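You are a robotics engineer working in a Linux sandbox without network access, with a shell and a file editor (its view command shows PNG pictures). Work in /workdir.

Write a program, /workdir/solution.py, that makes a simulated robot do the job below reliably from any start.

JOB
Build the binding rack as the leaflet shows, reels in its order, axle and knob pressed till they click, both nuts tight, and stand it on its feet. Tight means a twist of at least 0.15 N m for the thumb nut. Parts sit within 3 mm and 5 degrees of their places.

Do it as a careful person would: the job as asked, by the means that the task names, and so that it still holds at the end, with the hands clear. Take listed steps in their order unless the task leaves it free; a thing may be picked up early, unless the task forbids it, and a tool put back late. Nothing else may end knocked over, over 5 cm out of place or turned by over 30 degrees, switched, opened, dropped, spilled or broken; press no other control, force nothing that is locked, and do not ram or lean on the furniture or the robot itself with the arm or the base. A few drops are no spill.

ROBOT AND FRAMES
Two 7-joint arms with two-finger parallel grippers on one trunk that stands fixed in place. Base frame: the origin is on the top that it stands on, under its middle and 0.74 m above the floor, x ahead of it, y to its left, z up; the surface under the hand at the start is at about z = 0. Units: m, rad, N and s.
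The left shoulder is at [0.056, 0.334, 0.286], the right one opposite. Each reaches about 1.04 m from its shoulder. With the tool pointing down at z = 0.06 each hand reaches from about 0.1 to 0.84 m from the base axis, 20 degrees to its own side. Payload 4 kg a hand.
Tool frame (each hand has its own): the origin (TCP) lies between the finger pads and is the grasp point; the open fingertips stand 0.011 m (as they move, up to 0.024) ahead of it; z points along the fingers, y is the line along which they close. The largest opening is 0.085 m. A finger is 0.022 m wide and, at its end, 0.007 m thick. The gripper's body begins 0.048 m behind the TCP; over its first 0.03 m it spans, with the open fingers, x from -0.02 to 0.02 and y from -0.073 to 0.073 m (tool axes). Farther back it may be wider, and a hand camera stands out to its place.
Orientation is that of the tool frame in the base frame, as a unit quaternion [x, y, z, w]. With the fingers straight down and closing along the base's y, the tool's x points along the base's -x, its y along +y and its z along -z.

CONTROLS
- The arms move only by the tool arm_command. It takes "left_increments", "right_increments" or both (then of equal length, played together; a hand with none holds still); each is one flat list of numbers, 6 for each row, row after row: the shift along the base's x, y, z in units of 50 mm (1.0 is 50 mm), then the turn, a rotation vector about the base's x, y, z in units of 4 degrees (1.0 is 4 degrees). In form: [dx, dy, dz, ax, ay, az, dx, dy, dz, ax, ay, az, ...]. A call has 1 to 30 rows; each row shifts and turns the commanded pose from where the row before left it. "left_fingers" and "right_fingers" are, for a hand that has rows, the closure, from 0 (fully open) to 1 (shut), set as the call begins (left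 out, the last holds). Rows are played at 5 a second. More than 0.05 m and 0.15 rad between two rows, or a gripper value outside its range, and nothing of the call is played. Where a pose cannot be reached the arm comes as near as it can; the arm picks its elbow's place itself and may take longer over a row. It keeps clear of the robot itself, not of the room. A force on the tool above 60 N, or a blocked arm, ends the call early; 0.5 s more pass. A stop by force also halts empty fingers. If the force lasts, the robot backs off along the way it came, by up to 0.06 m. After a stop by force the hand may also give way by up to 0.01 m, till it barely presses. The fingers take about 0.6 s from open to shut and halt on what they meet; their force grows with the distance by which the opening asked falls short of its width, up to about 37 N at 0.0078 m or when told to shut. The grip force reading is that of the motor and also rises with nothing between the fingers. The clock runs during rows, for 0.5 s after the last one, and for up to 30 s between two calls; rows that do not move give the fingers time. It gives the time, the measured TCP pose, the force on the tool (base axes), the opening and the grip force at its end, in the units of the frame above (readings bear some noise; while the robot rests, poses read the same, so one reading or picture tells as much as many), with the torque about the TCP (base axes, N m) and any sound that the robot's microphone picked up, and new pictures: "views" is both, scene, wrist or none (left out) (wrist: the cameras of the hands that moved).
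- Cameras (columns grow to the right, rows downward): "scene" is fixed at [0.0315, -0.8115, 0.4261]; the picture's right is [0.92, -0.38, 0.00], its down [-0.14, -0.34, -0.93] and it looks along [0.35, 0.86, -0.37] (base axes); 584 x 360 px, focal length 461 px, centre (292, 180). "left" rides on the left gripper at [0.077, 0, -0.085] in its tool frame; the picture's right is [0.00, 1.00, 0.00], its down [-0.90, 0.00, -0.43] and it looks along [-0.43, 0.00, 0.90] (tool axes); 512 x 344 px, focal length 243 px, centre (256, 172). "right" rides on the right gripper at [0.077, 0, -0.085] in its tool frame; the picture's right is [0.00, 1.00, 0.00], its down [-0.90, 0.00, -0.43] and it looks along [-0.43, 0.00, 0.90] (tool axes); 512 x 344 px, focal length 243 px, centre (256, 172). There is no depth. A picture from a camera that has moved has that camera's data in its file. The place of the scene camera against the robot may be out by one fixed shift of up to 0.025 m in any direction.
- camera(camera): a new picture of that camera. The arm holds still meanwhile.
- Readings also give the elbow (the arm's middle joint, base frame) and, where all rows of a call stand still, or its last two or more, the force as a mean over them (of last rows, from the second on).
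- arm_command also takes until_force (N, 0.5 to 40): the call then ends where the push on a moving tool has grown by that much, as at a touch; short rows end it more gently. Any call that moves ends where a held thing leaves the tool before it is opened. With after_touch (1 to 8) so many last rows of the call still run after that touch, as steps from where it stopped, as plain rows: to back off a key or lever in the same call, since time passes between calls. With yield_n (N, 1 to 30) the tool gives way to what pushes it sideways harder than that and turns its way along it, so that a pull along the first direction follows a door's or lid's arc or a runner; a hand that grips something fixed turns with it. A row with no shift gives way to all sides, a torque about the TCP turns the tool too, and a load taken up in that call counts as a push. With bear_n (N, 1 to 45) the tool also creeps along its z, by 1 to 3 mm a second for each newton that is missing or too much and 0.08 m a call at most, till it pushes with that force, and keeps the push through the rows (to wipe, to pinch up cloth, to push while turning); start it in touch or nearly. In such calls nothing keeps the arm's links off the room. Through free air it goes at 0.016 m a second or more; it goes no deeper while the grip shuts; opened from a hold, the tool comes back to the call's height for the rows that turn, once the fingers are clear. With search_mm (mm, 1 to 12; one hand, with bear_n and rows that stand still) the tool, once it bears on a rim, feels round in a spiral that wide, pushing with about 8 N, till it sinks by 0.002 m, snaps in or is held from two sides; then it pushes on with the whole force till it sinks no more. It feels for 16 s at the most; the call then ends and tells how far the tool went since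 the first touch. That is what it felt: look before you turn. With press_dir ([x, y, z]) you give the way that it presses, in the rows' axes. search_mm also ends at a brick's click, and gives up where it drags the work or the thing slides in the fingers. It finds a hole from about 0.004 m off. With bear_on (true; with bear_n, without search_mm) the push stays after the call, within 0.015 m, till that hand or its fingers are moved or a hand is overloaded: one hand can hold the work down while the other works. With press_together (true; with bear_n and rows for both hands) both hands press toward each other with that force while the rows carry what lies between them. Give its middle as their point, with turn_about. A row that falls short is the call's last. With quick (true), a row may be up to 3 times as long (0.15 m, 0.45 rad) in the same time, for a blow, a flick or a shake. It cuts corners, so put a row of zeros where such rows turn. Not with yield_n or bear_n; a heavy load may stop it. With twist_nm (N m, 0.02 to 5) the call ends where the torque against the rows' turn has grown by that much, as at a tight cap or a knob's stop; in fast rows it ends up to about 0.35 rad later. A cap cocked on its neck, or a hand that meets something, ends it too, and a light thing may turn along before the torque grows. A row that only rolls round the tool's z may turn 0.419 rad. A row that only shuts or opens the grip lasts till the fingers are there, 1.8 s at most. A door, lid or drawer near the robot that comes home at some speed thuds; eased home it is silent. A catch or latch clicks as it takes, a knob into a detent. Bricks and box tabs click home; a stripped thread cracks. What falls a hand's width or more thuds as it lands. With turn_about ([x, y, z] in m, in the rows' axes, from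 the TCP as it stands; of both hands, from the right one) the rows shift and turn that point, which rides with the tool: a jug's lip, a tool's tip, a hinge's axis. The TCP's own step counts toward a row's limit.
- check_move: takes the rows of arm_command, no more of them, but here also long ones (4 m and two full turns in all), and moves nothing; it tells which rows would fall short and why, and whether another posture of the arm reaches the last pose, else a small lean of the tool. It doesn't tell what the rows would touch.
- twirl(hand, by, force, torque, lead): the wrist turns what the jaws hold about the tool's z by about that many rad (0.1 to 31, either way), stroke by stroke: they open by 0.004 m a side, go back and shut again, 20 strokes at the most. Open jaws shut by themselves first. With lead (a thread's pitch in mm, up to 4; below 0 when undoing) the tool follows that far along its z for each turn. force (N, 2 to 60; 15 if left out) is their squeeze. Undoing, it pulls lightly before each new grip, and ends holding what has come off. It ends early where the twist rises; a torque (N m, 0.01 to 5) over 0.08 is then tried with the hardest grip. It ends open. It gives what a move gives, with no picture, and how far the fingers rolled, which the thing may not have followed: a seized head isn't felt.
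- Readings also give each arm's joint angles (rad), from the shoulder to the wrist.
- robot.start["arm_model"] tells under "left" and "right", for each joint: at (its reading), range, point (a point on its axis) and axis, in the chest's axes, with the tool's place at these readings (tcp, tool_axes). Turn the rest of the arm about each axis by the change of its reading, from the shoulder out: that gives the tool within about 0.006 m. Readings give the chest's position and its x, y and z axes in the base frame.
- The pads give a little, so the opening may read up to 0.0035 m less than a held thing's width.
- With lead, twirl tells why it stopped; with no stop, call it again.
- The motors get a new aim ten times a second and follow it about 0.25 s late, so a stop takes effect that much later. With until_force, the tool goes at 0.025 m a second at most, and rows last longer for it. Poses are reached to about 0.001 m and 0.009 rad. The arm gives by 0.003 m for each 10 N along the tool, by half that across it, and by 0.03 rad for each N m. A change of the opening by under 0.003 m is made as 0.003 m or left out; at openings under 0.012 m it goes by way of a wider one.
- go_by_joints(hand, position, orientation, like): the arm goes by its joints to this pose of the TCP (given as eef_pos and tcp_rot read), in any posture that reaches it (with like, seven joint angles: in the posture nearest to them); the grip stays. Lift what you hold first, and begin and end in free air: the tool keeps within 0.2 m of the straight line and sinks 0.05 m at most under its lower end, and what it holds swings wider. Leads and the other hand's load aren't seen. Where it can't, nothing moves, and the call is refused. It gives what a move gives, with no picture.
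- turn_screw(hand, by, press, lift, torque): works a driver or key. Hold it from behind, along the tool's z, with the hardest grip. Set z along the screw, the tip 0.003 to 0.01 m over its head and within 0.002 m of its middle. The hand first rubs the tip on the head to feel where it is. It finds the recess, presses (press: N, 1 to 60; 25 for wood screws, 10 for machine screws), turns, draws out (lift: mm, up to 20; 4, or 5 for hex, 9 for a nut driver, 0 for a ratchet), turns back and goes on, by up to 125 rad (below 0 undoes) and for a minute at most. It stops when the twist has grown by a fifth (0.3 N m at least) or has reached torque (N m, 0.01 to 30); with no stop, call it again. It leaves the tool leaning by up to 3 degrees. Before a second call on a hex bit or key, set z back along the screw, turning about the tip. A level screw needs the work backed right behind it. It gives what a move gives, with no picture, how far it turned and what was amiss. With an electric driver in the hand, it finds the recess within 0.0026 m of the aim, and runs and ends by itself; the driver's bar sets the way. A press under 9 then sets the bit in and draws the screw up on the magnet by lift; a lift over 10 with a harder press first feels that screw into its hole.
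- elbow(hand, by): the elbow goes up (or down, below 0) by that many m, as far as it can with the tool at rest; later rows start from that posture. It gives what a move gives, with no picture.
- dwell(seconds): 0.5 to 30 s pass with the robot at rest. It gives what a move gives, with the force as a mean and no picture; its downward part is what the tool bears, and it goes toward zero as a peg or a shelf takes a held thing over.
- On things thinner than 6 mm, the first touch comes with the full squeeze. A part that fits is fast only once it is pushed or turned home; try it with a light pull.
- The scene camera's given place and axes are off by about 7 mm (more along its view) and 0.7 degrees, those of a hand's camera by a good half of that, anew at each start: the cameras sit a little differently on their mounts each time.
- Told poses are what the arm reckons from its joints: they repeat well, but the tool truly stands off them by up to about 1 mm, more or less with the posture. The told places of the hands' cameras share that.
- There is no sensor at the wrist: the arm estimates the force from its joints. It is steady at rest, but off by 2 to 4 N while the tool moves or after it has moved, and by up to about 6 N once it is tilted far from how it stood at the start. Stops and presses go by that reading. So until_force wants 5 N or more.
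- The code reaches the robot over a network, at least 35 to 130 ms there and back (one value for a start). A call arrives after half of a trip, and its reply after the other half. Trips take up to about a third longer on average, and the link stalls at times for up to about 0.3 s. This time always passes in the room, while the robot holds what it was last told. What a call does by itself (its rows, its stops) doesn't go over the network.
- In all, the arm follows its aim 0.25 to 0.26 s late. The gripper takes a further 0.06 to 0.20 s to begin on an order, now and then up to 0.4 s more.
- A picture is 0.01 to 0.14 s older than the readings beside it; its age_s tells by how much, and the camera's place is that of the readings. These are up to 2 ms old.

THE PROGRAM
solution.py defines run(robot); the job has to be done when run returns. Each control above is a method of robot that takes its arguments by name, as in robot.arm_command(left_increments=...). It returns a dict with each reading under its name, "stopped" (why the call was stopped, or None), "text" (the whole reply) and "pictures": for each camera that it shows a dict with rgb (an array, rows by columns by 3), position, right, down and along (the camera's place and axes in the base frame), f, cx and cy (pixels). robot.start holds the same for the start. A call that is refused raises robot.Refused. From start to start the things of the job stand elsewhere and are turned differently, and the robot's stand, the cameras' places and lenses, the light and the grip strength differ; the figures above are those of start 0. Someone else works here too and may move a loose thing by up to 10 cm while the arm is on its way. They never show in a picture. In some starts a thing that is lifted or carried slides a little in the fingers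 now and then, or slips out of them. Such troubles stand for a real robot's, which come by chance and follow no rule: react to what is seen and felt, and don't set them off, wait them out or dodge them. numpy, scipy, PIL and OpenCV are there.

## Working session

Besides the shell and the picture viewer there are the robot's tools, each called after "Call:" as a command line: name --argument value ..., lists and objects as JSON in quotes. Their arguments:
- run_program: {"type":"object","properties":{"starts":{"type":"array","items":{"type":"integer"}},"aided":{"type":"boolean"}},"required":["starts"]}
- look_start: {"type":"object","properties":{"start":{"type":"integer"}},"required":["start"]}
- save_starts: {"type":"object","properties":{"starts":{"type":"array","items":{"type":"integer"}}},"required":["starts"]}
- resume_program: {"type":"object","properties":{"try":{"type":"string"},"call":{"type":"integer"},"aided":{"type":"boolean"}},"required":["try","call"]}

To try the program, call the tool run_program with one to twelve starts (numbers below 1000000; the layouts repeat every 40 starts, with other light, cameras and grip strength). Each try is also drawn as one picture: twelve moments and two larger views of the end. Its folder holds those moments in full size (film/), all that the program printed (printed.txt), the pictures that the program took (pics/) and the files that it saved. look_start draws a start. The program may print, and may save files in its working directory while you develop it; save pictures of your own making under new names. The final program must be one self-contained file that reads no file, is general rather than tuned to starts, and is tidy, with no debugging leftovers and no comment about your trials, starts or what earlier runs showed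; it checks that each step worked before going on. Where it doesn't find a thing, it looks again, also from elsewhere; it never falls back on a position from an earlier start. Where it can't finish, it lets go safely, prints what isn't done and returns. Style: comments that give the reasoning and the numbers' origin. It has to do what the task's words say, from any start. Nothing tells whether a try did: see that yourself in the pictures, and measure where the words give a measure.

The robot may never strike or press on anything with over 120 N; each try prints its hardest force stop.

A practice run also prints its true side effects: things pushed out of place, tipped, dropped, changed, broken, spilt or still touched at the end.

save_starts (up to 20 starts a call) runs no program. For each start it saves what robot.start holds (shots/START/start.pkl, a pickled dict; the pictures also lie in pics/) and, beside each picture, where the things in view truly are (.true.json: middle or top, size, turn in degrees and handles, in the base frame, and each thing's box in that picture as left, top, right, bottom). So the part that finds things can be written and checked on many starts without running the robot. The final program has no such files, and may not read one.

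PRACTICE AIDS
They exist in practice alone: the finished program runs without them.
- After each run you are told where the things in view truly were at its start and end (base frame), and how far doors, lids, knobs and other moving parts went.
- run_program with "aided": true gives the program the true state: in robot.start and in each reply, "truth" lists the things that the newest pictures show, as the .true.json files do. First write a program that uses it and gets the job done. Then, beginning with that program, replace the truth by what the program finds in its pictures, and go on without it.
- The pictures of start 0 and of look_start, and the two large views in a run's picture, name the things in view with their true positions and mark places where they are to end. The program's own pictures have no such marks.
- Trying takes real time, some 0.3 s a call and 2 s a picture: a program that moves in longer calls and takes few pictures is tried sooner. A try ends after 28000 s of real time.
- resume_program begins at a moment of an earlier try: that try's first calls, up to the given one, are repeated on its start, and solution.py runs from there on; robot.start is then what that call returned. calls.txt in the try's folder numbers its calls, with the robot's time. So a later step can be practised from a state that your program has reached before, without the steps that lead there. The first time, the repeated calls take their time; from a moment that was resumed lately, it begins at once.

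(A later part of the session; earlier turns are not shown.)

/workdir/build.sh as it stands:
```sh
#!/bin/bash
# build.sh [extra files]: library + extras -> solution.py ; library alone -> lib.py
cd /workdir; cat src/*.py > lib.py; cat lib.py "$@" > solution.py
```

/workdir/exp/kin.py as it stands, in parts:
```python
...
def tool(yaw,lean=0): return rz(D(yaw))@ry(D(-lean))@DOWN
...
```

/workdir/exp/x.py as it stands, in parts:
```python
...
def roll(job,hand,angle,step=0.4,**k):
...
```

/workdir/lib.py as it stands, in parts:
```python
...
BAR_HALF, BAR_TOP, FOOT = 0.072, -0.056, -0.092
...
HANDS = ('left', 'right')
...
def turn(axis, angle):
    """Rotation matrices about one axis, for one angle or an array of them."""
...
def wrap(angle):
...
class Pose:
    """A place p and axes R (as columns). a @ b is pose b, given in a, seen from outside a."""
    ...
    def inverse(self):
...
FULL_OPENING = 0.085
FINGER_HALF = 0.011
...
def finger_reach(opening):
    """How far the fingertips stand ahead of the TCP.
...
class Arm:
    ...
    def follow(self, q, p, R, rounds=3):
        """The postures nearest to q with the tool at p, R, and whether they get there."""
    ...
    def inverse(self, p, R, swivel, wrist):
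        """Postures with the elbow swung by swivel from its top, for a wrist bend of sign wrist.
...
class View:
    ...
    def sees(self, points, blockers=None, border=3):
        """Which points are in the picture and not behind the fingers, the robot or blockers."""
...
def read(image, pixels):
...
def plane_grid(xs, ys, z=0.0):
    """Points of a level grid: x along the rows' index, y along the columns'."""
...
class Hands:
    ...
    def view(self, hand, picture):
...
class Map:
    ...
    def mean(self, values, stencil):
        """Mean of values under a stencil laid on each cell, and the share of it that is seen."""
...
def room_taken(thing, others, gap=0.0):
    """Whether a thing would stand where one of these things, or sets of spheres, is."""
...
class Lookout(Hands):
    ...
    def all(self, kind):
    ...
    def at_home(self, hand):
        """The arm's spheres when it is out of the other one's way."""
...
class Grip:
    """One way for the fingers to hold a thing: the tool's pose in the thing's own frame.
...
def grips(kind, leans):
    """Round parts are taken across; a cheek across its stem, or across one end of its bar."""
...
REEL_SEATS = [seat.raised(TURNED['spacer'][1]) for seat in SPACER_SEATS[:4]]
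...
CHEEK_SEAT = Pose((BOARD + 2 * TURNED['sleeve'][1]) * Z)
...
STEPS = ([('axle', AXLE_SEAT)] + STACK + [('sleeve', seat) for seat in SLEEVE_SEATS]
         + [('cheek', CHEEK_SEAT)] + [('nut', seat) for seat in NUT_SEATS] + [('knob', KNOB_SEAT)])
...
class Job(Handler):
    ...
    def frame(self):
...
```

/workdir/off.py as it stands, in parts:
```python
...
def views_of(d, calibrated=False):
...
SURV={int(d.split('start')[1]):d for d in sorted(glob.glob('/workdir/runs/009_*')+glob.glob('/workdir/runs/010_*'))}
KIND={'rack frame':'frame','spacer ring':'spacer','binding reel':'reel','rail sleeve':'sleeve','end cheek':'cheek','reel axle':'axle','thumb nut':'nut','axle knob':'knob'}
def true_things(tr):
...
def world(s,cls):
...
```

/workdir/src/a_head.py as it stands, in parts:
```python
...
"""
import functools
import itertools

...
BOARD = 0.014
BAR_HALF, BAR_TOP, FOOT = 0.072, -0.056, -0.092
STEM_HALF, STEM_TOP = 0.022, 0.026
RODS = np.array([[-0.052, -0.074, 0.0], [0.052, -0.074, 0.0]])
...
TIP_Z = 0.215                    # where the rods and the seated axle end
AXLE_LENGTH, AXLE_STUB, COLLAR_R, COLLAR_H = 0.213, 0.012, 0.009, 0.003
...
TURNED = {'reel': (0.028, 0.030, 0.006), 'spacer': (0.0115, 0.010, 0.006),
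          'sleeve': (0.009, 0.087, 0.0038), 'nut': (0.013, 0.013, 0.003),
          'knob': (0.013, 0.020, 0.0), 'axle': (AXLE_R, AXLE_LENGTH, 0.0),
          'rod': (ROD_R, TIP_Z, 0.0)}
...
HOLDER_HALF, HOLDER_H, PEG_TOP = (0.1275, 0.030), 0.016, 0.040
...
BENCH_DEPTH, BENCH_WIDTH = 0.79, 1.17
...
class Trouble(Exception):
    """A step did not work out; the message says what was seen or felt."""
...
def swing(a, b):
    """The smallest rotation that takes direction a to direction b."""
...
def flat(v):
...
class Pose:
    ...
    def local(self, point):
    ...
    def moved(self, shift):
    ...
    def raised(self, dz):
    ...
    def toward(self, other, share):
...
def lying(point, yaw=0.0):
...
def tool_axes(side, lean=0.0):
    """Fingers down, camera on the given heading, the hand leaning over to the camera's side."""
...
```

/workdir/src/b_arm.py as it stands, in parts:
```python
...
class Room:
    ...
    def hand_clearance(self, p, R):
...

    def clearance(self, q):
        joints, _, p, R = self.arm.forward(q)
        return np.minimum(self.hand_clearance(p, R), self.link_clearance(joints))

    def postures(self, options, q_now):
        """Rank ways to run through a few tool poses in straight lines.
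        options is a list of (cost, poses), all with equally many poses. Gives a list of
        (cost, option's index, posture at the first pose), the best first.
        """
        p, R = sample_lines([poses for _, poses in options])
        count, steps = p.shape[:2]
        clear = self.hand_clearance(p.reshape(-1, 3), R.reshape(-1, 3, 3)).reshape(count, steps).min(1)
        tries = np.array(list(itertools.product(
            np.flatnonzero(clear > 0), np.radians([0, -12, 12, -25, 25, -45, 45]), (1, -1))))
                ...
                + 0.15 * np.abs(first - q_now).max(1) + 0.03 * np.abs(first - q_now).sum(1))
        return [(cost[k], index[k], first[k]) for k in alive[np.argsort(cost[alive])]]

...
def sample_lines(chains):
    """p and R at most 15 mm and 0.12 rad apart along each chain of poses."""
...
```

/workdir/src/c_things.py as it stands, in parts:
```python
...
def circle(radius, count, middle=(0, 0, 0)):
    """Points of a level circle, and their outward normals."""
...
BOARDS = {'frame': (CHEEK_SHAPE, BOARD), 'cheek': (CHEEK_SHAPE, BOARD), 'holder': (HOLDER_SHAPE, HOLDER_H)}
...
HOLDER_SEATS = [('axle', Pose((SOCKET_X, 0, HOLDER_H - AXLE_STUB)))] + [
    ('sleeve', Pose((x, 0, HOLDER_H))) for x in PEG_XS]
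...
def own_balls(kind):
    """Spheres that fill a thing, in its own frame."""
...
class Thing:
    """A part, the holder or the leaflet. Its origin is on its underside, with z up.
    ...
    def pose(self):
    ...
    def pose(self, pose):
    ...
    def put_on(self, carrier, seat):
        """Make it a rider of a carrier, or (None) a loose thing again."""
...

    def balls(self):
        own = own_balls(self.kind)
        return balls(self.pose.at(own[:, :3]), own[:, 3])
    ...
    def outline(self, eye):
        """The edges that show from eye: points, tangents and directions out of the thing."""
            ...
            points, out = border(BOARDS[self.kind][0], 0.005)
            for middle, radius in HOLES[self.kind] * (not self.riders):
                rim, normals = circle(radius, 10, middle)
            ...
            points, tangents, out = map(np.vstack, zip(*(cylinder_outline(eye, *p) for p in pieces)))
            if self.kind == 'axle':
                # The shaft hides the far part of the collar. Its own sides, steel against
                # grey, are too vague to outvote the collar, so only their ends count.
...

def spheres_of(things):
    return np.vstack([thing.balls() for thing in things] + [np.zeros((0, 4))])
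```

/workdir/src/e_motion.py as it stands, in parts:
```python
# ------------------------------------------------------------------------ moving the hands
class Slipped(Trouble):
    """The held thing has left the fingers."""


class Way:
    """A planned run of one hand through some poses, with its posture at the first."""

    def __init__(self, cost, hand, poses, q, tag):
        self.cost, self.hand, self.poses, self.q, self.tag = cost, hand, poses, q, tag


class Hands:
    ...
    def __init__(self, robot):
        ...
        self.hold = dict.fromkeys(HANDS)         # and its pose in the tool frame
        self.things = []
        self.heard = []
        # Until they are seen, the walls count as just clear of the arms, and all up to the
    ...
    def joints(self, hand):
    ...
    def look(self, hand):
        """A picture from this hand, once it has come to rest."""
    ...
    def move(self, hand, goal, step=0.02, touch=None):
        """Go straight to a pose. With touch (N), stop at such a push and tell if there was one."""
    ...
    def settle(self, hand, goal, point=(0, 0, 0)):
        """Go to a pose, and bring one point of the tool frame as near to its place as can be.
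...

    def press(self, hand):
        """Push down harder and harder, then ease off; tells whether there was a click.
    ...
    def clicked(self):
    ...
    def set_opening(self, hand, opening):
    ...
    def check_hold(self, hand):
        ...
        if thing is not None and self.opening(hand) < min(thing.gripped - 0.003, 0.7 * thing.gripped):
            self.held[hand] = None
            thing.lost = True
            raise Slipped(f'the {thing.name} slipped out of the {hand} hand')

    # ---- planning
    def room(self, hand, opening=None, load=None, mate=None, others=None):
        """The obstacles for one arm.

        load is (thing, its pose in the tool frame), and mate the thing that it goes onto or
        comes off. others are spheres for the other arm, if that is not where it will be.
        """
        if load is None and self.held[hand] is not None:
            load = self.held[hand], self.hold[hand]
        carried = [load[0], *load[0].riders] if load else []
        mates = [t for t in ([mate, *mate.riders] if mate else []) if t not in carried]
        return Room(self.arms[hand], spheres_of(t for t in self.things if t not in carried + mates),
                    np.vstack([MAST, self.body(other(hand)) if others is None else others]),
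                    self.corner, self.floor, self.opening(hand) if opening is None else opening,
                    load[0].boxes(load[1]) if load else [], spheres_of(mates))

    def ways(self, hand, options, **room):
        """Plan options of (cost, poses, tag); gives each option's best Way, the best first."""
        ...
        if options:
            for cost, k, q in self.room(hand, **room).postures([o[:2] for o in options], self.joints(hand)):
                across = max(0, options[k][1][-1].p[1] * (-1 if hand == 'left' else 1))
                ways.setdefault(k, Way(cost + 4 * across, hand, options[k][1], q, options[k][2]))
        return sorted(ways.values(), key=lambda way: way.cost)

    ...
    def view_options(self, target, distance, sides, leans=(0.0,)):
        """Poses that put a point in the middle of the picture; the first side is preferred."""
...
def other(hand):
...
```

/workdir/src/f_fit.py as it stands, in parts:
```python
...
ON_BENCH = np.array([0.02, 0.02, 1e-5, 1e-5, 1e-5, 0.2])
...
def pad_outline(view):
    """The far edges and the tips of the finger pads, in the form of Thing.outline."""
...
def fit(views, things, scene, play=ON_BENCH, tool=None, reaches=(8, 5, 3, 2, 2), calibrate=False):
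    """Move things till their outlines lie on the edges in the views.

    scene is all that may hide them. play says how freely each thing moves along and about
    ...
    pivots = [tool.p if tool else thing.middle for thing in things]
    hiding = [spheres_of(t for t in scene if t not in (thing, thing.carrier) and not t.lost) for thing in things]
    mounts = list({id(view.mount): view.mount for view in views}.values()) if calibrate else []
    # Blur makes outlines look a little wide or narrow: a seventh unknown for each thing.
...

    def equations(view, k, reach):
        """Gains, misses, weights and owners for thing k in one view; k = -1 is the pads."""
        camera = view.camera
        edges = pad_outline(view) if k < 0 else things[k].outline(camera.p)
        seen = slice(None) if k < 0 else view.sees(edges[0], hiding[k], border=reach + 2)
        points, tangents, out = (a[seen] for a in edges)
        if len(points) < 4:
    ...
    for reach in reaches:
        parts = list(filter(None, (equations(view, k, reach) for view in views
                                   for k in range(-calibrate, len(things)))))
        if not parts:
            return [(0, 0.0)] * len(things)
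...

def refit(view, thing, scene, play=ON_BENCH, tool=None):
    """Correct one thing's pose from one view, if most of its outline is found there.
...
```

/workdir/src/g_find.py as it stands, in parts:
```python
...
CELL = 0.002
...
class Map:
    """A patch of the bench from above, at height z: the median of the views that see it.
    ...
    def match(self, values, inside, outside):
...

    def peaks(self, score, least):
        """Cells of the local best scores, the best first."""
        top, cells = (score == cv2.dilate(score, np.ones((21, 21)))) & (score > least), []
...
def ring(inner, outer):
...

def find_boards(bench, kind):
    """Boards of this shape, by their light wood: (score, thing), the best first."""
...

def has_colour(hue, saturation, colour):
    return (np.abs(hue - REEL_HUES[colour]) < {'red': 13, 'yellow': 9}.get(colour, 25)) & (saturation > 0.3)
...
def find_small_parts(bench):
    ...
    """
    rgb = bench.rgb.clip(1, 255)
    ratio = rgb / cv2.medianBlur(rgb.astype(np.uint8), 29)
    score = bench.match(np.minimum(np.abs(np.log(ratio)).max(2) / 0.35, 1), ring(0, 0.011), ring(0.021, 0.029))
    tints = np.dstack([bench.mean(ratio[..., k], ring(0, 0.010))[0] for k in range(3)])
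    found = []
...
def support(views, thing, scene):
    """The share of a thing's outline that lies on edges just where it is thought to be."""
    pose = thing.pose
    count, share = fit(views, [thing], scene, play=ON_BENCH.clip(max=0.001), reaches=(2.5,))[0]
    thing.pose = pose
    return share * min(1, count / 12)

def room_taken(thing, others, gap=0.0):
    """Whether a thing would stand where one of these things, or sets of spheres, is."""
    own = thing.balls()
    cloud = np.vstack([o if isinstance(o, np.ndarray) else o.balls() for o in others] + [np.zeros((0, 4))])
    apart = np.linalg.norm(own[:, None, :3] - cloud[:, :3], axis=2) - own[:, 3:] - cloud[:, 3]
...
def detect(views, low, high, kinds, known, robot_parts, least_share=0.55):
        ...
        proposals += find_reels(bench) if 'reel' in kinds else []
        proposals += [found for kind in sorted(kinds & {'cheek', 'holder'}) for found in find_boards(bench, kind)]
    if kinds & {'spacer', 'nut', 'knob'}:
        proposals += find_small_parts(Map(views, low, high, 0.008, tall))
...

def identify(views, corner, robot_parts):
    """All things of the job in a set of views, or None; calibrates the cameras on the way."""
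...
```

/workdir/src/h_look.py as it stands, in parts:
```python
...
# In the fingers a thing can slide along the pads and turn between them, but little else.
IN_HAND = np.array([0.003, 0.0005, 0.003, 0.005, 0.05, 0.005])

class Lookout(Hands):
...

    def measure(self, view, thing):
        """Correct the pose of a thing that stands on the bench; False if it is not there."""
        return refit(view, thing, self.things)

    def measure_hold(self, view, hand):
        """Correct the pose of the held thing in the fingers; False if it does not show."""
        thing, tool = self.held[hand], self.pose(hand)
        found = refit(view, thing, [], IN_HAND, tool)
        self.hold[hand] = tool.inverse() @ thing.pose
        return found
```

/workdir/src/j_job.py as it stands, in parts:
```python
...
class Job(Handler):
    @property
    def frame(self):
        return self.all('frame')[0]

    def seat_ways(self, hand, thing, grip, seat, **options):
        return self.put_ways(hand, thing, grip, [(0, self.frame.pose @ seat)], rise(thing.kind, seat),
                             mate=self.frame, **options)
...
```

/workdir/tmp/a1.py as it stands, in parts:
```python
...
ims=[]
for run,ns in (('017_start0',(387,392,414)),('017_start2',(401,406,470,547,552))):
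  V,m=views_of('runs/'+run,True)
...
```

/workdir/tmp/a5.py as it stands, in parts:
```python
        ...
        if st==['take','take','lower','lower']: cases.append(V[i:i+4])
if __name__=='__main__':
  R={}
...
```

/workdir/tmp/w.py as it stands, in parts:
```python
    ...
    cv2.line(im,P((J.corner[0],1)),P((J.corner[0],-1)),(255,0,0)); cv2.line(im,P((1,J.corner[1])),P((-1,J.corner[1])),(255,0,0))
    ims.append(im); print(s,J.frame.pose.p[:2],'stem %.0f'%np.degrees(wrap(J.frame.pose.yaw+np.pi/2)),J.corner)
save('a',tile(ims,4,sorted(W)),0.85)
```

View /workdir/tmp/a.png

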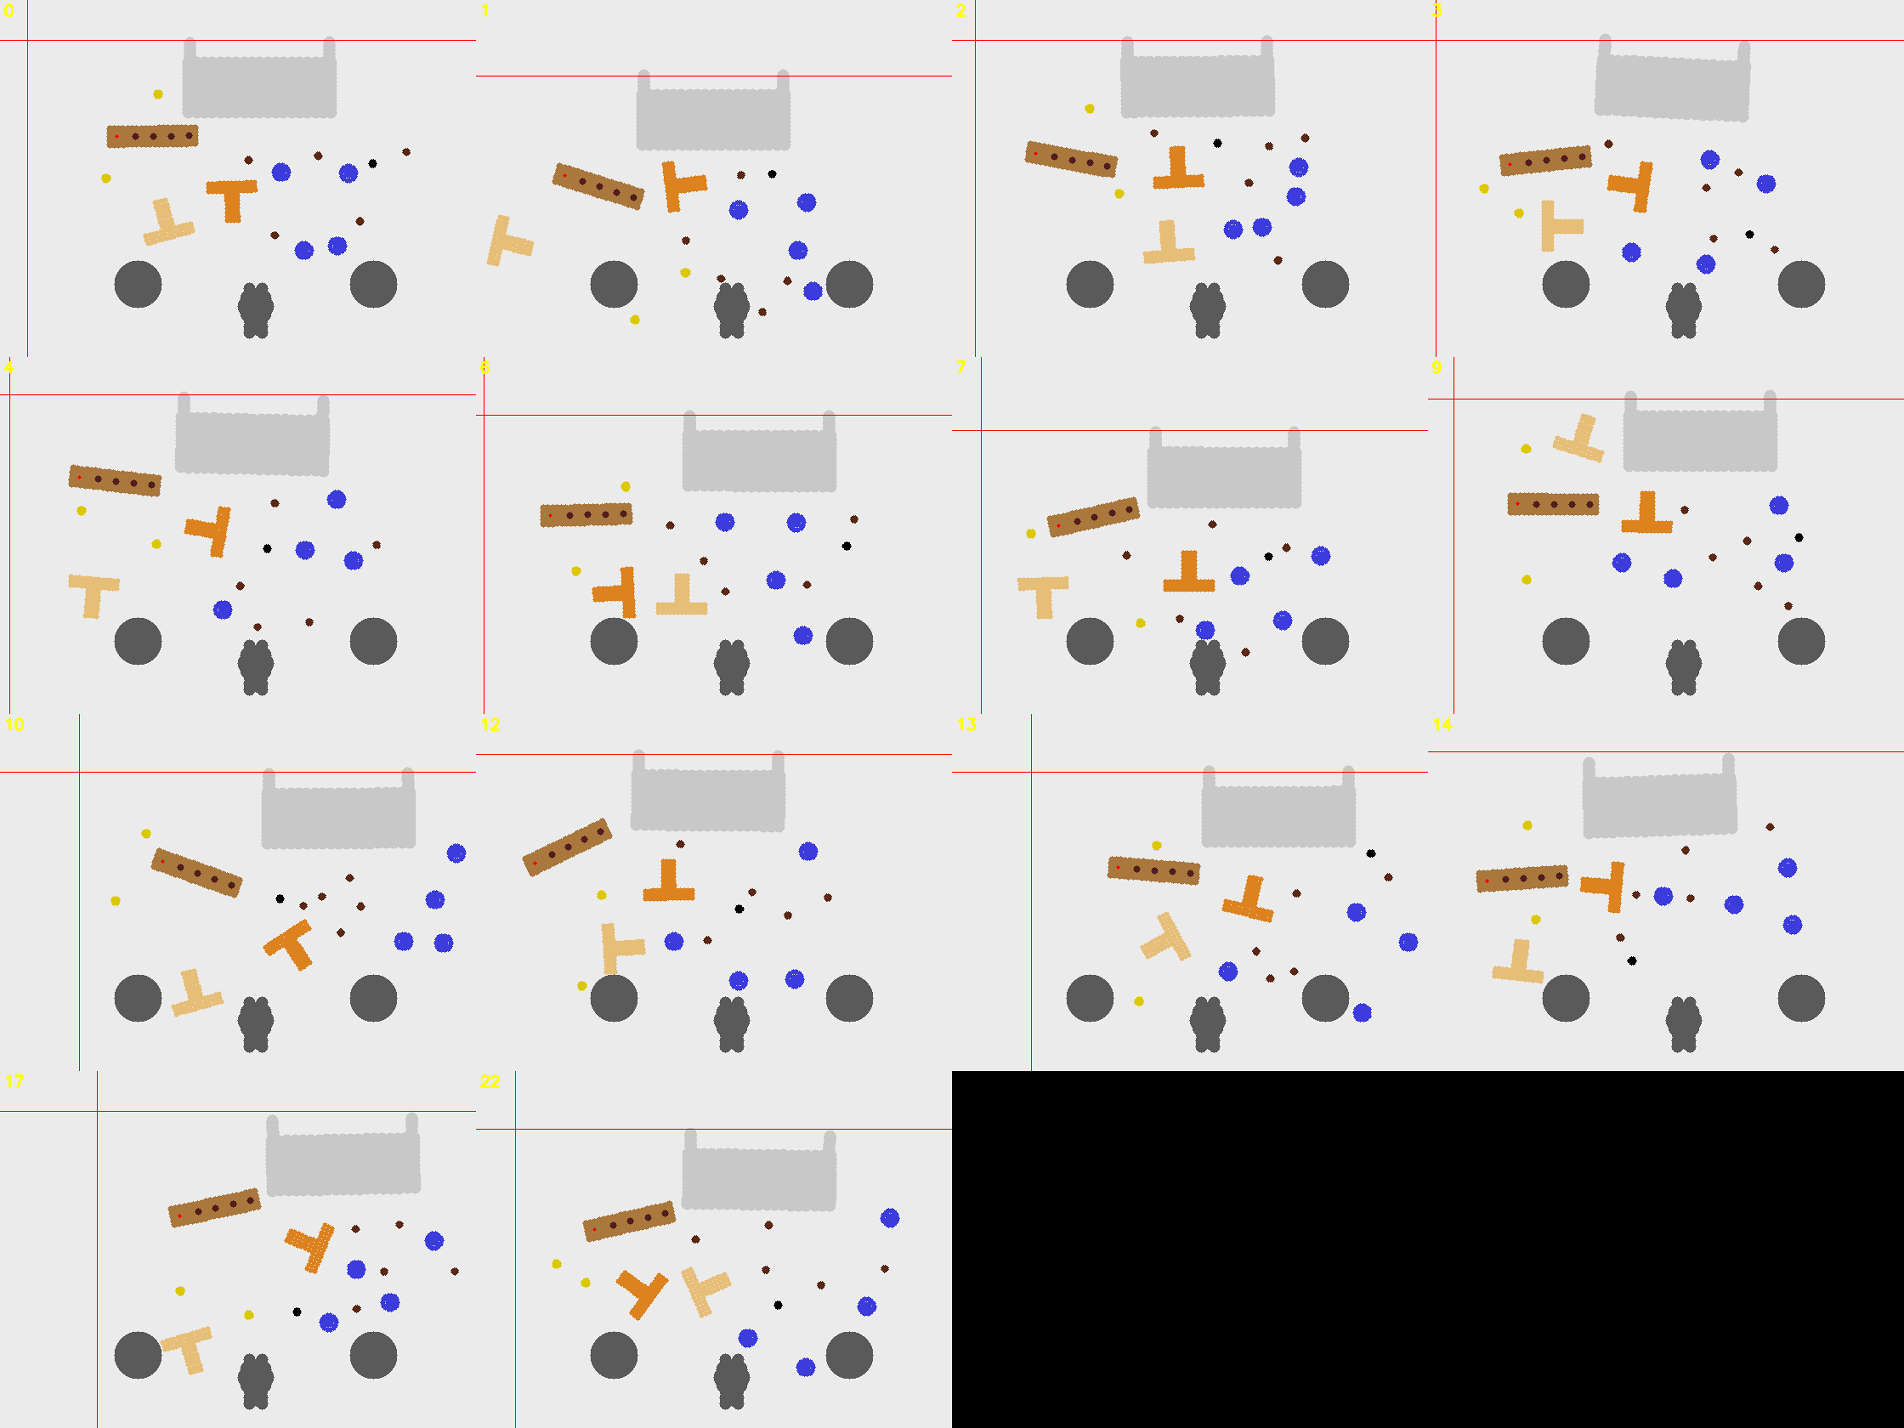

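```bash
cd /workdir && python - <<'E'
s=open('src/f_fit.py').read()
s=s.replace("""    hiding = [spheres_of(t for t in scene if t not in (thing, thing.carrier) and not t.lost) for thing in things]
""","""    spheres = {t: t.balls() for t in scene if not t.lost}
    pieces = [(k, piece, np.vstack([np.zeros((0, 4))] + [
                  spheres[t] for t in spheres if t not in (piece, piece.carrier)]))
              for k, thing in enumerate(things) for piece in [thing, *thing.riders]]
    pieces += [(-1, None, None)] * calibrate
""")
s=s.replace('''    def equations(view, k, reach):
        """Gains, misses, weights and owners for thing k in one view; k = -1 is the pads."""
        camera = view.camera
        edges = pad_outline(view) if k < 0 else things[k].outline(camera.p)
        seen = slice(None) if k < 0 else view.sees(edges[0], hiding[k], border=reach + 2)
''','''    def equations(view, reach, k, piece, hiding):
        """Gains, misses, weights and owners for a piece of thing k in one view; k = -1 is the pads."""
        camera = view.camera
        edges = pad_outline(view) if k < 0 else piece.outline(camera.p)
        seen = slice(None) if k < 0 else view.sees(edges[0], hiding, border=reach + 2)
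''')
s=s.replace("""        parts = list(filter(None, (equations(view, k, reach) for view in views
                                   for k in range(-calibrate, len(things)))))
""","""        parts = list(filter(None, (equations(view, reach, *piece) for view in views for piece in pieces)))
""")
s=s.replace('''    """Move things till their outlines lie on the edges in the views.
''','''    """Move things, with their riders, till their outlines lie on the edges in the views.
''')
open('src/f_fit.py','w').write(s)
s=open('src/c_things.py').read()
s=s.replace("HOLES[self.kind] * (not self.riders):","HOLES[self.kind] * (not self.riders and not self.carrier):")
open('src/c_things.py','w').write(s)
E
./build.sh; cat > tmp/g1.py <<'E'
from off import *
import sys
def scene_of(v):
    T=[Thing(k,Pose(p,R)) for k,n,p,R,l in v.rec['things']]
    for t,r in zip(T,v.rec['things']): t.name=r[1]
    F=next(t for t in T if t.kind=='frame')
    on=[t for t in T if t is not F and t.kind not in('leaflet','holder') and any(np.linalg.norm((F.pose@s).p-t.pose.p)<0.0004 and k==t.kind for k,s in STEPS)]
    return T,F,on
if __name__=='__main__':
  E=[]
  for run in ('017_start0','017_start2','017_start1','019_start2'):
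    V,_=views_of('runs/'+run,True)
    for v in V:
        if not v.rec['truth'] or not v.rec['things'] or not ({'lower','install'}&set(v.rec['stack'])) or 'take' in v.rec['stack']: continue
        tr=[t for t in v.rec['truth'] if t['name']=='rack frame']
        T,F,on=scene_of(v)
        if not tr or len(on)<2 or v.tool.p[2]<0.265: continue
        out=[];p0=F.pose
        for grp in (0,1):
            F.pose=p0
            if grp:
                for t in on: t.put_on(F,F.pose.inverse()@t.pose)
            t0=time.time(); c,s=fit([v],[F],T,reaches=(3,2,2))[0]
            m=F.middle; e=(m-tr[0]['centre'])[:2]*1000; dy=np.degrees(wrap(F.pose.yaw-np.radians(tr[0]['yaw'])))
            out+= [c,s,*e,dy]
        E.append(out); 
        if len(E)%3==0: print(run,v.rec['n'],len(on),np.array(out).round(2),'%.2f'%(time.time()-t0))
  E=np.array(E); print(len(E),'rms',np.sqrt((E**2).mean(0)).round(2),'min',E.min(0).round(2))
E
./py tmp/g1.py
```

```text
017_start0 135 3 [ 70.     0.9    1.16  -0.4    0.06 135.     0.83   0.97  -0.14  -0.16] 0.01
017_start0 189 4 [ 69.     0.86   1.34  -0.73   0.51 141.     0.87   1.31  -0.54   0.37] 0.02
017_start0 234 6 [ 52.     0.81   0.49  -0.51   0.05 166.     0.84   0.04  -0.47  -0.04] 0.02
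017_start0 286 7 [ 48.     0.92   1.13  -0.67  -0.58 174.     0.74   0.67  -0.86  -0.56] 0.02
017_start0 332 9 [ 46.     0.91   0.32  -0.6    0.23 209.     0.79  -0.44   0.    -0.23] 0.02
017_start0 387 10 [ 35.     0.91   0.75   0.46   0.14 216.     0.79   1.05   0.3   -0.55] 0.03
017_start0 406 10 [  0.     0.     0.75   0.46   0.14 148.     0.79   0.79   0.54   0.12] 0.03
017_start2 102 2 [ 91.     0.95  -0.3    1.37   0.42 146.     0.8   -0.29   1.32   0.37] 0.01
017_start2 157 3 [ 80.     0.95   0.27   1.53   0.51 137.     0.88   0.25   1.53   0.58] 0.01
017_start2 204 5 [ 65.     0.95   0.59   0.73   0.47 159.     0.82   0.57   0.77   0.53] 0.02
017_start2 251 6 [ 64.     0.91  -0.45   1.29  -0.09 163.     0.9   -0.86   1.14   0.21] 0.02
017_start2 316 8 [ 63.     0.9    0.66   1.19   0.32 206.     0.8    0.39   0.94   0.43] 0.03
017_start2 371 9 [ 33.     0.82  -0.49  -0.28   0.47 162.     0.72  -0.02  -0.57   0.6 ] 0.03
017_start2 406 10 [ 37.     0.84  -0.93  -0.09  -0.19 170.     0.72  -0.72  -0.22   0.23] 0.03
017_start2 430 10 [ 37.     0.78  -1.24   0.19   0.1  172.     0.73  -0.67  -0.26   0.48] 0.03
017_start2 453 11 [ 58.     0.91   0.02   0.94  -0.39 282.     0.82   0.43   1.08  -0.36] 0.03
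017_start2 484 12 [ 51.     0.92  -0.74   0.26   0.32 330.     0.79  -0.59   0.12   0.23] 0.03
017_start2 518 12 [ 0.    0.   -1.45  0.17  0.4  72.    0.71 -1.07 -0.35  0.3 ] 0.03
017_start2 552 13 [ 32.     0.94  -0.52   0.43   0.58 274.     0.78  -0.55   0.21   0.3 ] 0.03
017_start1 125 2 [ 81.     0.99  -0.1   -0.62   0.33 121.     0.96  -0.05  -0.35   0.47] 0.01
017_start1 186 4 [ 68.     0.93  -0.58  -1.25  -0.15 152.     0.86  -0.87  -1.12  -0.32] 0.02
017_start1 243 5 [ 50.     0.9    0.33   0.2   -0.27 142.     0.83   0.82   0.54  -0.28] 0.02
017_start1 290 7 [ 48.     0.94   0.02  -0.32  -0.8  172.     0.77   0.43  -0.2   -0.91] 0.02
017_start1 348 8 [ 48.     0.92   0.13  -0.31  -0.49 179.     0.82   0.69  -0.35  -0.19] 0.02
019_start2 546 13 [ 29.     0.97  -0.71   0.39   0.52 266.     0.76  -0.58   0.29   0.33] 0.03
019_start2 576 14 [ 0.    0.   -0.7  -0.04  0.45 39.    0.74 -1.1  -0.74  0.32] 0.03
80 rms [ 54.65   0.86   0.74   0.76   0.49 189.     0.81   0.67   0.69   0.42] min [ 0.    0.   -1.45 -1.52 -0.98 39.    0.66 -1.33 -1.63 -1.3 ]
```

```bash
cd /workdir && cp -r src src_old1 && python - <<'E'
s=open('src/b_arm.py').read()
s=s.replace("""        (cost, option's index, posture at the first pose), the best first.""","""        (cost, option's index, postures at the first and the last pose), the best first.""")
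s=s.replace("return [(cost[k], index[k], first[k]) for k in alive[np.argsort(cost[alive])]]","return [(cost[k], index[k], first[k], q[k]) for k in alive[np.argsort(cost[alive])]]")
s=s.replace('''    def clearance(self, q):
''','''    def line_clearance(self, p, R):
        """The hand's least clearance along each of the lines that sample_lines gives."""
        return self.hand_clearance(p.reshape(-1, 3), R.reshape(-1, 3, 3)).reshape(p.shape[:2]).min(1)

    def clearance(self, q):
''')
s=s.replace("""        count, steps = p.shape[:2]
        clear = self.hand_clearance(p.reshape(-1, 3), R.reshape(-1, 3, 3)).reshape(count, steps).min(1)
""","""        steps, clear = p.shape[1], self.line_clearance(p, R)
""")
open('src/b_arm.py','w').write(s)

s=open('src/e_motion.py').read()
s=s.replace('''    """A planned run of one hand through some poses, with its posture at the first."""

    def __init__(self, cost, hand, poses, q, tag):
        self.cost, self.hand, self.poses, self.q, self.tag = cost, hand, poses, q, tag
''','''    """A planned run of one hand through some poses, with its first and last posture."""

    def __init__(self, cost, hand, poses, q, q_end, tag):
        self.cost, self.hand, self.poses, self.q, self.q_end, self.tag = cost, hand, poses, q, q_end, tag
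''')
s=s.replace("""            for cost, k, q in self.room(hand, **room).postures([o[:2] for o in options], self.joints(hand)):
                across = max(0, options[k][1][-1].p[1] * (-1 if hand == 'left' else 1))
                ways.setdefault(k, Way(cost + 4 * across, hand, options[k][1], q, options[k][2]))
""","""            for cost, k, *ends in self.room(hand, **room).postures([o[:2] for o in options], self.joints(hand)):
                _, poses, tag = options[k]
                across = max(0, poses[-1].p[1] * (-1 if hand == 'left' else 1))
                ways.setdefault(k, Way(cost + 4 * across, hand, poses, *ends, tag))
""")
s=s.replace("""    def room(self, hand, opening=None, load=None, mate=None, others=None):""","""    def room(self, hand, opening=None, load=None, mate=None, others=None, without=None):""")
s=s.replace("""        comes off. others are spheres for the other arm, if that is not where it will be.
""","""        comes off. others are spheres for the other arm, if that is not where it will be.
        without is a thing to leave out.
""")
s=s.replace("""        carried = [load[0], *load[0].riders] if load else []
""","""        gone = load[0] if load else without
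        carried = [gone, *gone.riders] if gone else []
""")
open('src/e_motion.py','w').write(s)
E
./build.sh; cat > tmp/tip.py <<'E'
from off import *
def built(J,n=len(STEPS)):
    for kind,seat in STEPS[len(J.frame.riders):n]:
        next(t for t in J.all(kind) if t.carrier is not J.frame).put_on(J.frame,seat)
def route_ways(J,hand,grips,route,others=None):
    opts=[]
    for g in grips:
        out=g.pose@Pose(-0.11*Z)
        opts.append((0,[route[0]@out]+[p@g.pose for p in route]+[route[-1]@out],g))
    op=grips[0].opening; others=J.at_home(other(hand)) if others is None else others
    clear=J.room(hand,opening=op,others=others).line_clearance(*sample_lines([o[1][:2] for o in opts]))
    return J.ways(hand,[o for o,c in zip(opts,clear) if c>0],opening=op,without=J.frame,others=others)
def tipped(P,a,d=0): return P@Pose((0,FOOT+d*a/90,0),turn(X,np.radians(a)))@Pose((0,-FOOT,0))
def G(kind,lean,point,toward,width=None,low=None):
    g=Grip(kind,np.radians(lean),point,np.radians(toward+180*(lean<0)),width,low); g.d=(kind,lean,toward,round(point[2],2)); return g
fam={'stem':[G('cheek',l,(0,-0.02,CHEEK_SEAT.p[2]),90,0.044) for l in (30,40,50,60,-30,-40,-50,-60)],
 'reel':[G('reel',l,REEL_SEATS[k].p,90+a,low=0.001) for k in (1,2) for l in (55,68,-55,-68) for a in range(-60,61,20)]}
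if __name__=='__main__':
  for s in sorted(SURV):
    J=world(s,Job); built(J); P=J.frame.pose; out=[]
    for d in (0,0.1):
        route=[tipped(P,a,d) for a in (0,30,60,90)]
        free=True
        for r in route[1:]:
            J.frame.pose=r; free&=not any(room_taken(t,[J.fixtures]+J.all('holder')+J.all('leaflet'),0.01) for t in [J.frame]+J.frame.riders)
        J.frame.pose=P
        for name,gs in fam.items():
            t0=time.time(); w=sorted(sum((route_ways(J,h,gs,route) for h in HANDS),[]),key=lambda w:w.cost)
            out.append('%s%s d%.1f: %d %s'%('' if free else '!',name,d,len(w),'%s %.1f %s'%(w[0].hand[0],w[0].cost,w[0].tag.d[1:]) if w else ''))
    print(s,'stem %.0f'%np.degrees(wrap(P.yaw+np.pi/2)),' | '.join(out),'%.1fs'%(time.time()-t0))
E
./py tmp/tip.py | sed 's/np.float64//g'
```

```text
0 stem -178 !stem d0.0: 0  | !reel d0.0: 0  | stem d0.1: 0  | reel d0.1: 0  0.2s
1 stem -83 !stem d0.0: 0  | !reel d0.0: 0  | !stem d0.1: 2 l 1.9 (-40, 90, (0.19)) | !reel d0.1: 0  0.2s
2 stem 3 stem d0.0: 0  | reel d0.0: 0  | stem d0.1: 0  | reel d0.1: 0  0.2s
3 stem 82 stem d0.0: 2 l 2.2 (60, 90, (0.19)) | reel d0.0: 6 l 1.0 (55, 90, (0.07)) | stem d0.1: 4 l 1.1 (60, 90, (0.19)) | reel d0.1: 10 l 0.5 (68, 70, (0.11)) 0.2s
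4 stem 80 stem d0.0: 0  | reel d0.0: 9 l 0.9 (68, 90, (0.07)) | stem d0.1: 4 l 1.1 (60, 90, (0.19)) | reel d0.1: 12 l 0.5 (68, 70, (0.11)) 0.2s
6 stem 93 stem d0.0: 0  | reel d0.0: 3 l 1.3 (55, 30, (0.07)) | stem d0.1: 0  | reel d0.1: 4 l 0.7 (55, 30, (0.07)) 0.2s
7 stem 0 !stem d0.0: 0  | !reel d0.0: 0  | stem d0.1: 0  | reel d0.1: 0  0.2s
9 stem -1 stem d0.0: 0  | reel d0.0: 0  | stem d0.1: 0  | reel d0.1: 0  0.2s
10 stem -147 !stem d0.0: 0  | !reel d0.0: 0  | stem d0.1: 0  | reel d0.1: 0  0.1s
12 stem 1 stem d0.0: 0  | reel d0.0: 0  | stem d0.1: 0  | reel d0.1: 0  0.2s
13 stem -13 stem d0.0: 0  | reel d0.0: 0  | stem d0.1: 0  | reel d0.1: 0  0.1s
14 stem 85 stem d0.0: 2 l 1.4 (60, 90, (0.19)) | reel d0.0: 9 l 0.6 (68, 70, (0.11)) | stem d0.1: 6 l 0.9 (50, 90, (0.19)) | reel d0.1: 12 l 0.5 (55, 70, (0.07)) 0.2s
17 stem 68 stem d0.0: 2 r 1.1 (-30, 90, (0.19)) | reel d0.0: 0  | stem d0.1: 0  | reel d0.1: 0  0.2s
22 stem 54 stem d0.0: 0  | reel d0.0: 7 l 0.8 (55, 70, (0.07)) | stem d0.1: 0  | reel d0.1: 8 l 0.7 (55, 70, (0.07)) 0.2s
```

```bash
cd /workdir && python - <<'E'
# ---------------- things
s=open('src/c_things.py').read()
s=s.replace('''    def balls(self):
        own = own_balls''','''    @property
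    def fallen(self):
        return abs(self.pose.R[2, 2]) < 0.5

    def balls(self):
        own = own_balls''')
s=s.replace('''            if self.kind == 'axle':
                # The shaft hides''','''            if self.kind == 'reel':
                # The tape is wound narrower than the flanges, so only their rims count.
                rims = tangents[:, 2] == 0
                points, tangents, out = points[rims], tangents[rims], out[rims]
            if self.kind == 'axle' and not self.fallen:
                # The shaft hides''')
s=s.replace('''def spheres_of(things):
    return np.vstack([thing.balls() for thing in things] + [np.zeros((0, 4))])
''','''def spheres_of(things):
    return np.vstack([thing.balls() for thing in things] + [np.zeros((0, 4))])


@contextlib.contextmanager
def supposing(thing, pose):
    """Think of a thing as being somewhere else for a moment."""
    seat, thing.pose = thing.seat, pose
    try:
        yield
    finally:
        thing.seat = seat
''')
open('src/c_things.py','w').write(s)
s=open('src/a_head.py').read()
s=s.replace("import functools\n","import contextlib\nimport functools\n")
open('src/a_head.py','w').write(s)

# ---------------- fit
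s=open('src/f_fit.py').read()
a=s.index('def refit(')
s=s[:a]+'''def refit(views, thing, scene, plays=(ON_BENCH,), tool=None):
    """Correct one thing's pose, if most of its outline is found; None if too little is in view.

    A wide search can latch onto a neighbour's edge and a narrow one fall short, so several
    are tried. A wider search, or more play, has to do clearly better to count.
    """
    before = best = thing.pose
    best_share, most = 0.55, 0
    for play, reaches in itertools.product(plays, ((3, 2, 2), (6, 4, 3, 2), (10, 6, 4, 3, 2))):
        thing.pose = before
        count, share = fit(views, [thing], scene, play, tool, reaches)[0]
        most = max(most, count)
        if count >= 8 and share > best_share:
            best, best_share = thing.pose, share + 0.07
    thing.pose = best
    return best is not before if most >= 8 else None


'''
open('src/f_fit.py','w').write(s)

# ---------------- find
s=open('src/g_find.py').read()
s=s.replace('''    def peaks(self, score, least):
''','''    def looks_like(self, thing):
        """How much each cell has the colour of this thing, from 0 to 1."""
        if thing.kind in BOARDS:
            return (self.hue > 15) & (self.hue < 39) & (self.saturation > 0.3) & (self.saturation < 0.75)
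        if thing.kind == 'reel':
            return has_colour(self.hue, self.saturation, thing.colour)
        return np.minimum(np.abs(np.log(self.against_bench())).max(2) / 0.35, 1)

    def against_bench(self):
        """Each cell's colour over that of the bench round it, which may lie in shadow."""
        rgb = self.rgb.clip(1, 255)
        return rgb / cv2.medianBlur(rgb.astype(np.uint8), 29)

    def peaks(self, score, least):
''')
a=s.index('def find_boards('); b=s.index('def has_colour(')
s=s[:a]+'''def resting_poses(kind, fallen=False):
    """A thing's attitudes on the bench, over the origin. A fallen one has its own x up."""
    if kind in BOARDS:
        return [lying(0 * Z, yaw) for yaw in np.radians(np.arange(0, 180 if kind == 'holder' else 360, 6))]
    if not fallen:
        return [Pose()]
    radius, height, _ = TURNED[kind]
    side = Pose((height / 2, 0, radius + 0.002 * (kind == 'axle')), turn(Y, -np.pi / 2))
    return [lying(0 * Z, yaw) @ side
            for yaw in np.radians(np.arange(0, 360 if kind == 'axle' else 180, 4 if height > 0.05 else 15))]


def find_shapes(bench, model, poses, least):
    """Places where the bench shows a thing's shape and colour: (score, thing), the best first."""
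    if model.kind in BOARDS:
        shape = BOARDS[model.kind][0]
    else:
        shape = np.vstack([circle(TURNED[model.kind][0], 16, z * Z)[0] for z in (0, model.height)])
    values, reach = bench.looks_like(model), 75
    best, best_pose = np.zeros(values.shape, np.float32), np.zeros(values.shape, int)
    for k, pose in enumerate(poses):
        corners = np.round(pose.at(shape)[:, 1::-1] / CELL + reach).astype(np.int32)
        inside = np.zeros((2 * reach + 1,) * 2, np.uint8)
        cv2.fillPoly(inside, [corners if model.kind in BOARDS else cv2.convexHull(corners)], 1)
        score = bench.match(values, inside, cv2.dilate(inside, ring(0, 0.016).astype(np.uint8)) - inside)
        best_pose[score > best] = k
        best = np.maximum(best, score)
    return [(best[cell], Thing(model.kind, poses[best_pose[cell]].moved(flat(bench.grid[cell])), model.colour))
            for cell in bench.peaks(best, least)]


'''+s[b:]
s=s.replace('''    rgb = bench.rgb.clip(1, 255)
    ratio = rgb / cv2.medianBlur(rgb.astype(np.uint8), 29)
    score = bench.match(np.minimum(np.abs(np.log(ratio)).max(2) / 0.35, 1), ring(0, 0.011), ring(0.021, 0.029))
''','''    ratio = bench.against_bench()
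    score = bench.match(bench.looks_like(Thing('spacer', Pose())), ring(0, 0.011), ring(0.021, 0.029))
''')
s=s.replace("""        proposals += [found for kind in sorted(kinds & {'cheek', 'holder'}) for found in find_boards(bench, kind)]
""","""        for kind in sorted(kinds & {'cheek', 'holder'}):
            proposals += find_shapes(bench, Thing(kind, Pose()), resting_poses(kind), 0.66)
""")
s=s.replace('''def identify(views, corner, robot_parts):''','''def locate(views, low, high, thing, known, robot_parts):
    """Where one missing thing lies between two corners, upright or fallen; None if nowhere."""
    tall = [t for t in known if t.height > 0.05 or t.kind in ('frame', 'leaflet')]
    bench = Map(views, low, high, min(TURNED.get(thing.kind, [BOARD])[0], 0.015), tall)
    best, best_share = None, 0.6
    for fallen in {'axle': [True]}.get(thing.kind, [False] + [True] * (thing.kind in TURNED)):
        proposals = [found.pose for _, found in find_shapes(bench, thing, resting_poses(thing.kind, fallen), 0.25)
                     if not room_taken(found, [*known, robot_parts], -0.012)]
        for pose, reaches in itertools.product(proposals[:5], ((4, 3, 2), (10, 6, 4, 3, 2))):
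            with supposing(thing, pose):
                count, share = fit(views, [thing], known + thing.riders, reaches=reaches)[0]
                if count >= 20 and share > best_share:
                    best, best_share = thing.pose, share
    return best


def identify(views, corner, robot_parts):''')
s=s.replace('''    pose = thing.pose
    count, share = fit(views, [thing], scene, play=ON_BENCH.clip(max=0.001), reaches=(2.5,))[0]
    thing.pose = pose
''','''    with supposing(thing, thing.pose):
        count, share = fit(views, [thing], scene, play=ON_BENCH.clip(max=0.001), reaches=(2.5,))[0]
''')
s=s.replace('''    own = thing.balls()
    cloud =''','''    own = spheres_of([thing, *thing.riders])
    cloud =''')
open('src/g_find.py','w').write(s)

# ---------------- motion
s=open('src/e_motion.py').read()
s=s.replace('''class Slipped(Trouble):
    """The held thing has left the fingers."""


''','')
s=s.replace('''        self.things = []
''','''        self.way_out = dict.fromkeys(HANDS)      # see withdraw()
        self.things = []
''')
s=s.replace('''            self.held[hand] = None
            thing.lost = True
            raise Slipped(f'the {thing.name} slipped out of the {hand} hand')
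''','''            self.held[hand] = None
            thing.lost = True
            raise Trouble(f'the {thing.name} slipped out of the {hand} hand')

    def withdraw(self, hand):
        """Leave close quarters by the way in: straight up to a height, then to a pose.

        Whoever takes the hand close to something notes these in way_out, with the opening
        for empty fingers, so that it also gets out when a step breaks off.
        """
        if self.way_out[hand]:
            opening, height, pose = self.way_out[hand]
            if self.held[hand] is None:
                self.set_opening(hand, opening)
            if self.pose(hand).p[2] < height - 0.003:
                self.move(hand, self.pose(hand).raised(height - self.pose(hand).p[2]), step=0.012)
            self.move(hand, pose)
            self.way_out[hand] = None
''')
s=s.replace('''    def press(self, hand):''','''    def roll(self, hand, angle, step=0.4, **options):
        """Roll about the tool's z, in rows of at most step; gives the reason if it was stopped."""
        count = int(abs(angle) / step) + 1
        return self.rows(hand, [[0, 0, 0, *self.pose(hand).R[:, 2] * angle / count]] * count + [[0] * 6], **options)

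    def press(self, hand):''')
s=s.replace("spheres_of(t for t in self.things if t not in carried + mates),","spheres_of(t for t in self.things if t not in carried + mates and not t.lost),")
open('src/e_motion.py','w').write(s)

# ---------------- look
s=open('src/h_look.py').read()
a=s.index("    def measure(self, view, thing):")
s=s[:a]+'''    def measure(self, view, thing):
        """Correct the pose of a thing that is not held; None if it is out of view."""
        found = refit([view], thing, self.things)
        if found is False:
            thing.lost = True
            raise Trouble(f'the {thing.name} is no longer where it was')
        return found

    def measure_hold(self, view, hand):
        """Correct the pose of the held thing in the fingers, where it shows."""
        thing, tool = self.held[hand], self.pose(hand)
        refit([view], thing, [], IN_HAND, tool)
        self.hold[hand] = tool.inverse() @ thing.pose

    def free_hands(self, point):
        """The empty hands, the one on this point's side first."""
        return [hand for hand in HANDS[::1 if point[1] > 0 else -1] if self.held[hand] is None]

    def look_round(self, point, distance, count=3):
        """Views of a point from headings that lie at least 60 degrees apart."""
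        views = []
        for hand in self.free_hands(point):
            self.go_home(other(hand))
            self.set_opening(hand, FULL_OPENING)
            options = [(2 * abs(lean) + 8 * more, poses, None) for more in (0, 0.08) for lean in (0.0, 0.3, -0.3)
                       for _, poses, _ in self.view_options(
                           point, distance + more, np.radians(np.arange(0, 360, 30)), [lean])]
            while len(views) < count:
                fresh = [option for option in options
                         if all(abs(wrap(option[1][0].yaw - view.tool.yaw)) > 1 for view in views)]
                if not self.reach(self.ways(hand, fresh)):
                    break
                views.append(self.look(hand))
            if len(views) == count:
                break
        return views

    def searches(self, point):
        """Ever wider searches round a point, as views and the corners of what they cover."""
        low, high = self.corner - (BENCH_DEPTH, BENCH_WIDTH), self.corner - 0.005
        point = np.append(point[:2].clip(low + 0.05, high - 0.05), 0.02)
        for distance, reach in ((0.34, 0.17), (0.5, 0.4)):
            yield self.look_round(point, distance), (point[:2] - reach).clip(min=low), (point[:2] + reach).clip(max=high)
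        views = []
        for hand, spot, side in TOUR:
            hand = hand if self.held[hand] is None else other(hand)
            self.go_home(other(hand))
            views += filter(None, [self.look_at(hand, spot, np.radians(side), 0.46)])
        yield views, low, high

    def find(self, thing, places):
        """Find a lost thing, at one of these places (carrier, seat) or else on the bench."""
        known = [t for t in self.things if not t.lost and t.carrier is not thing]
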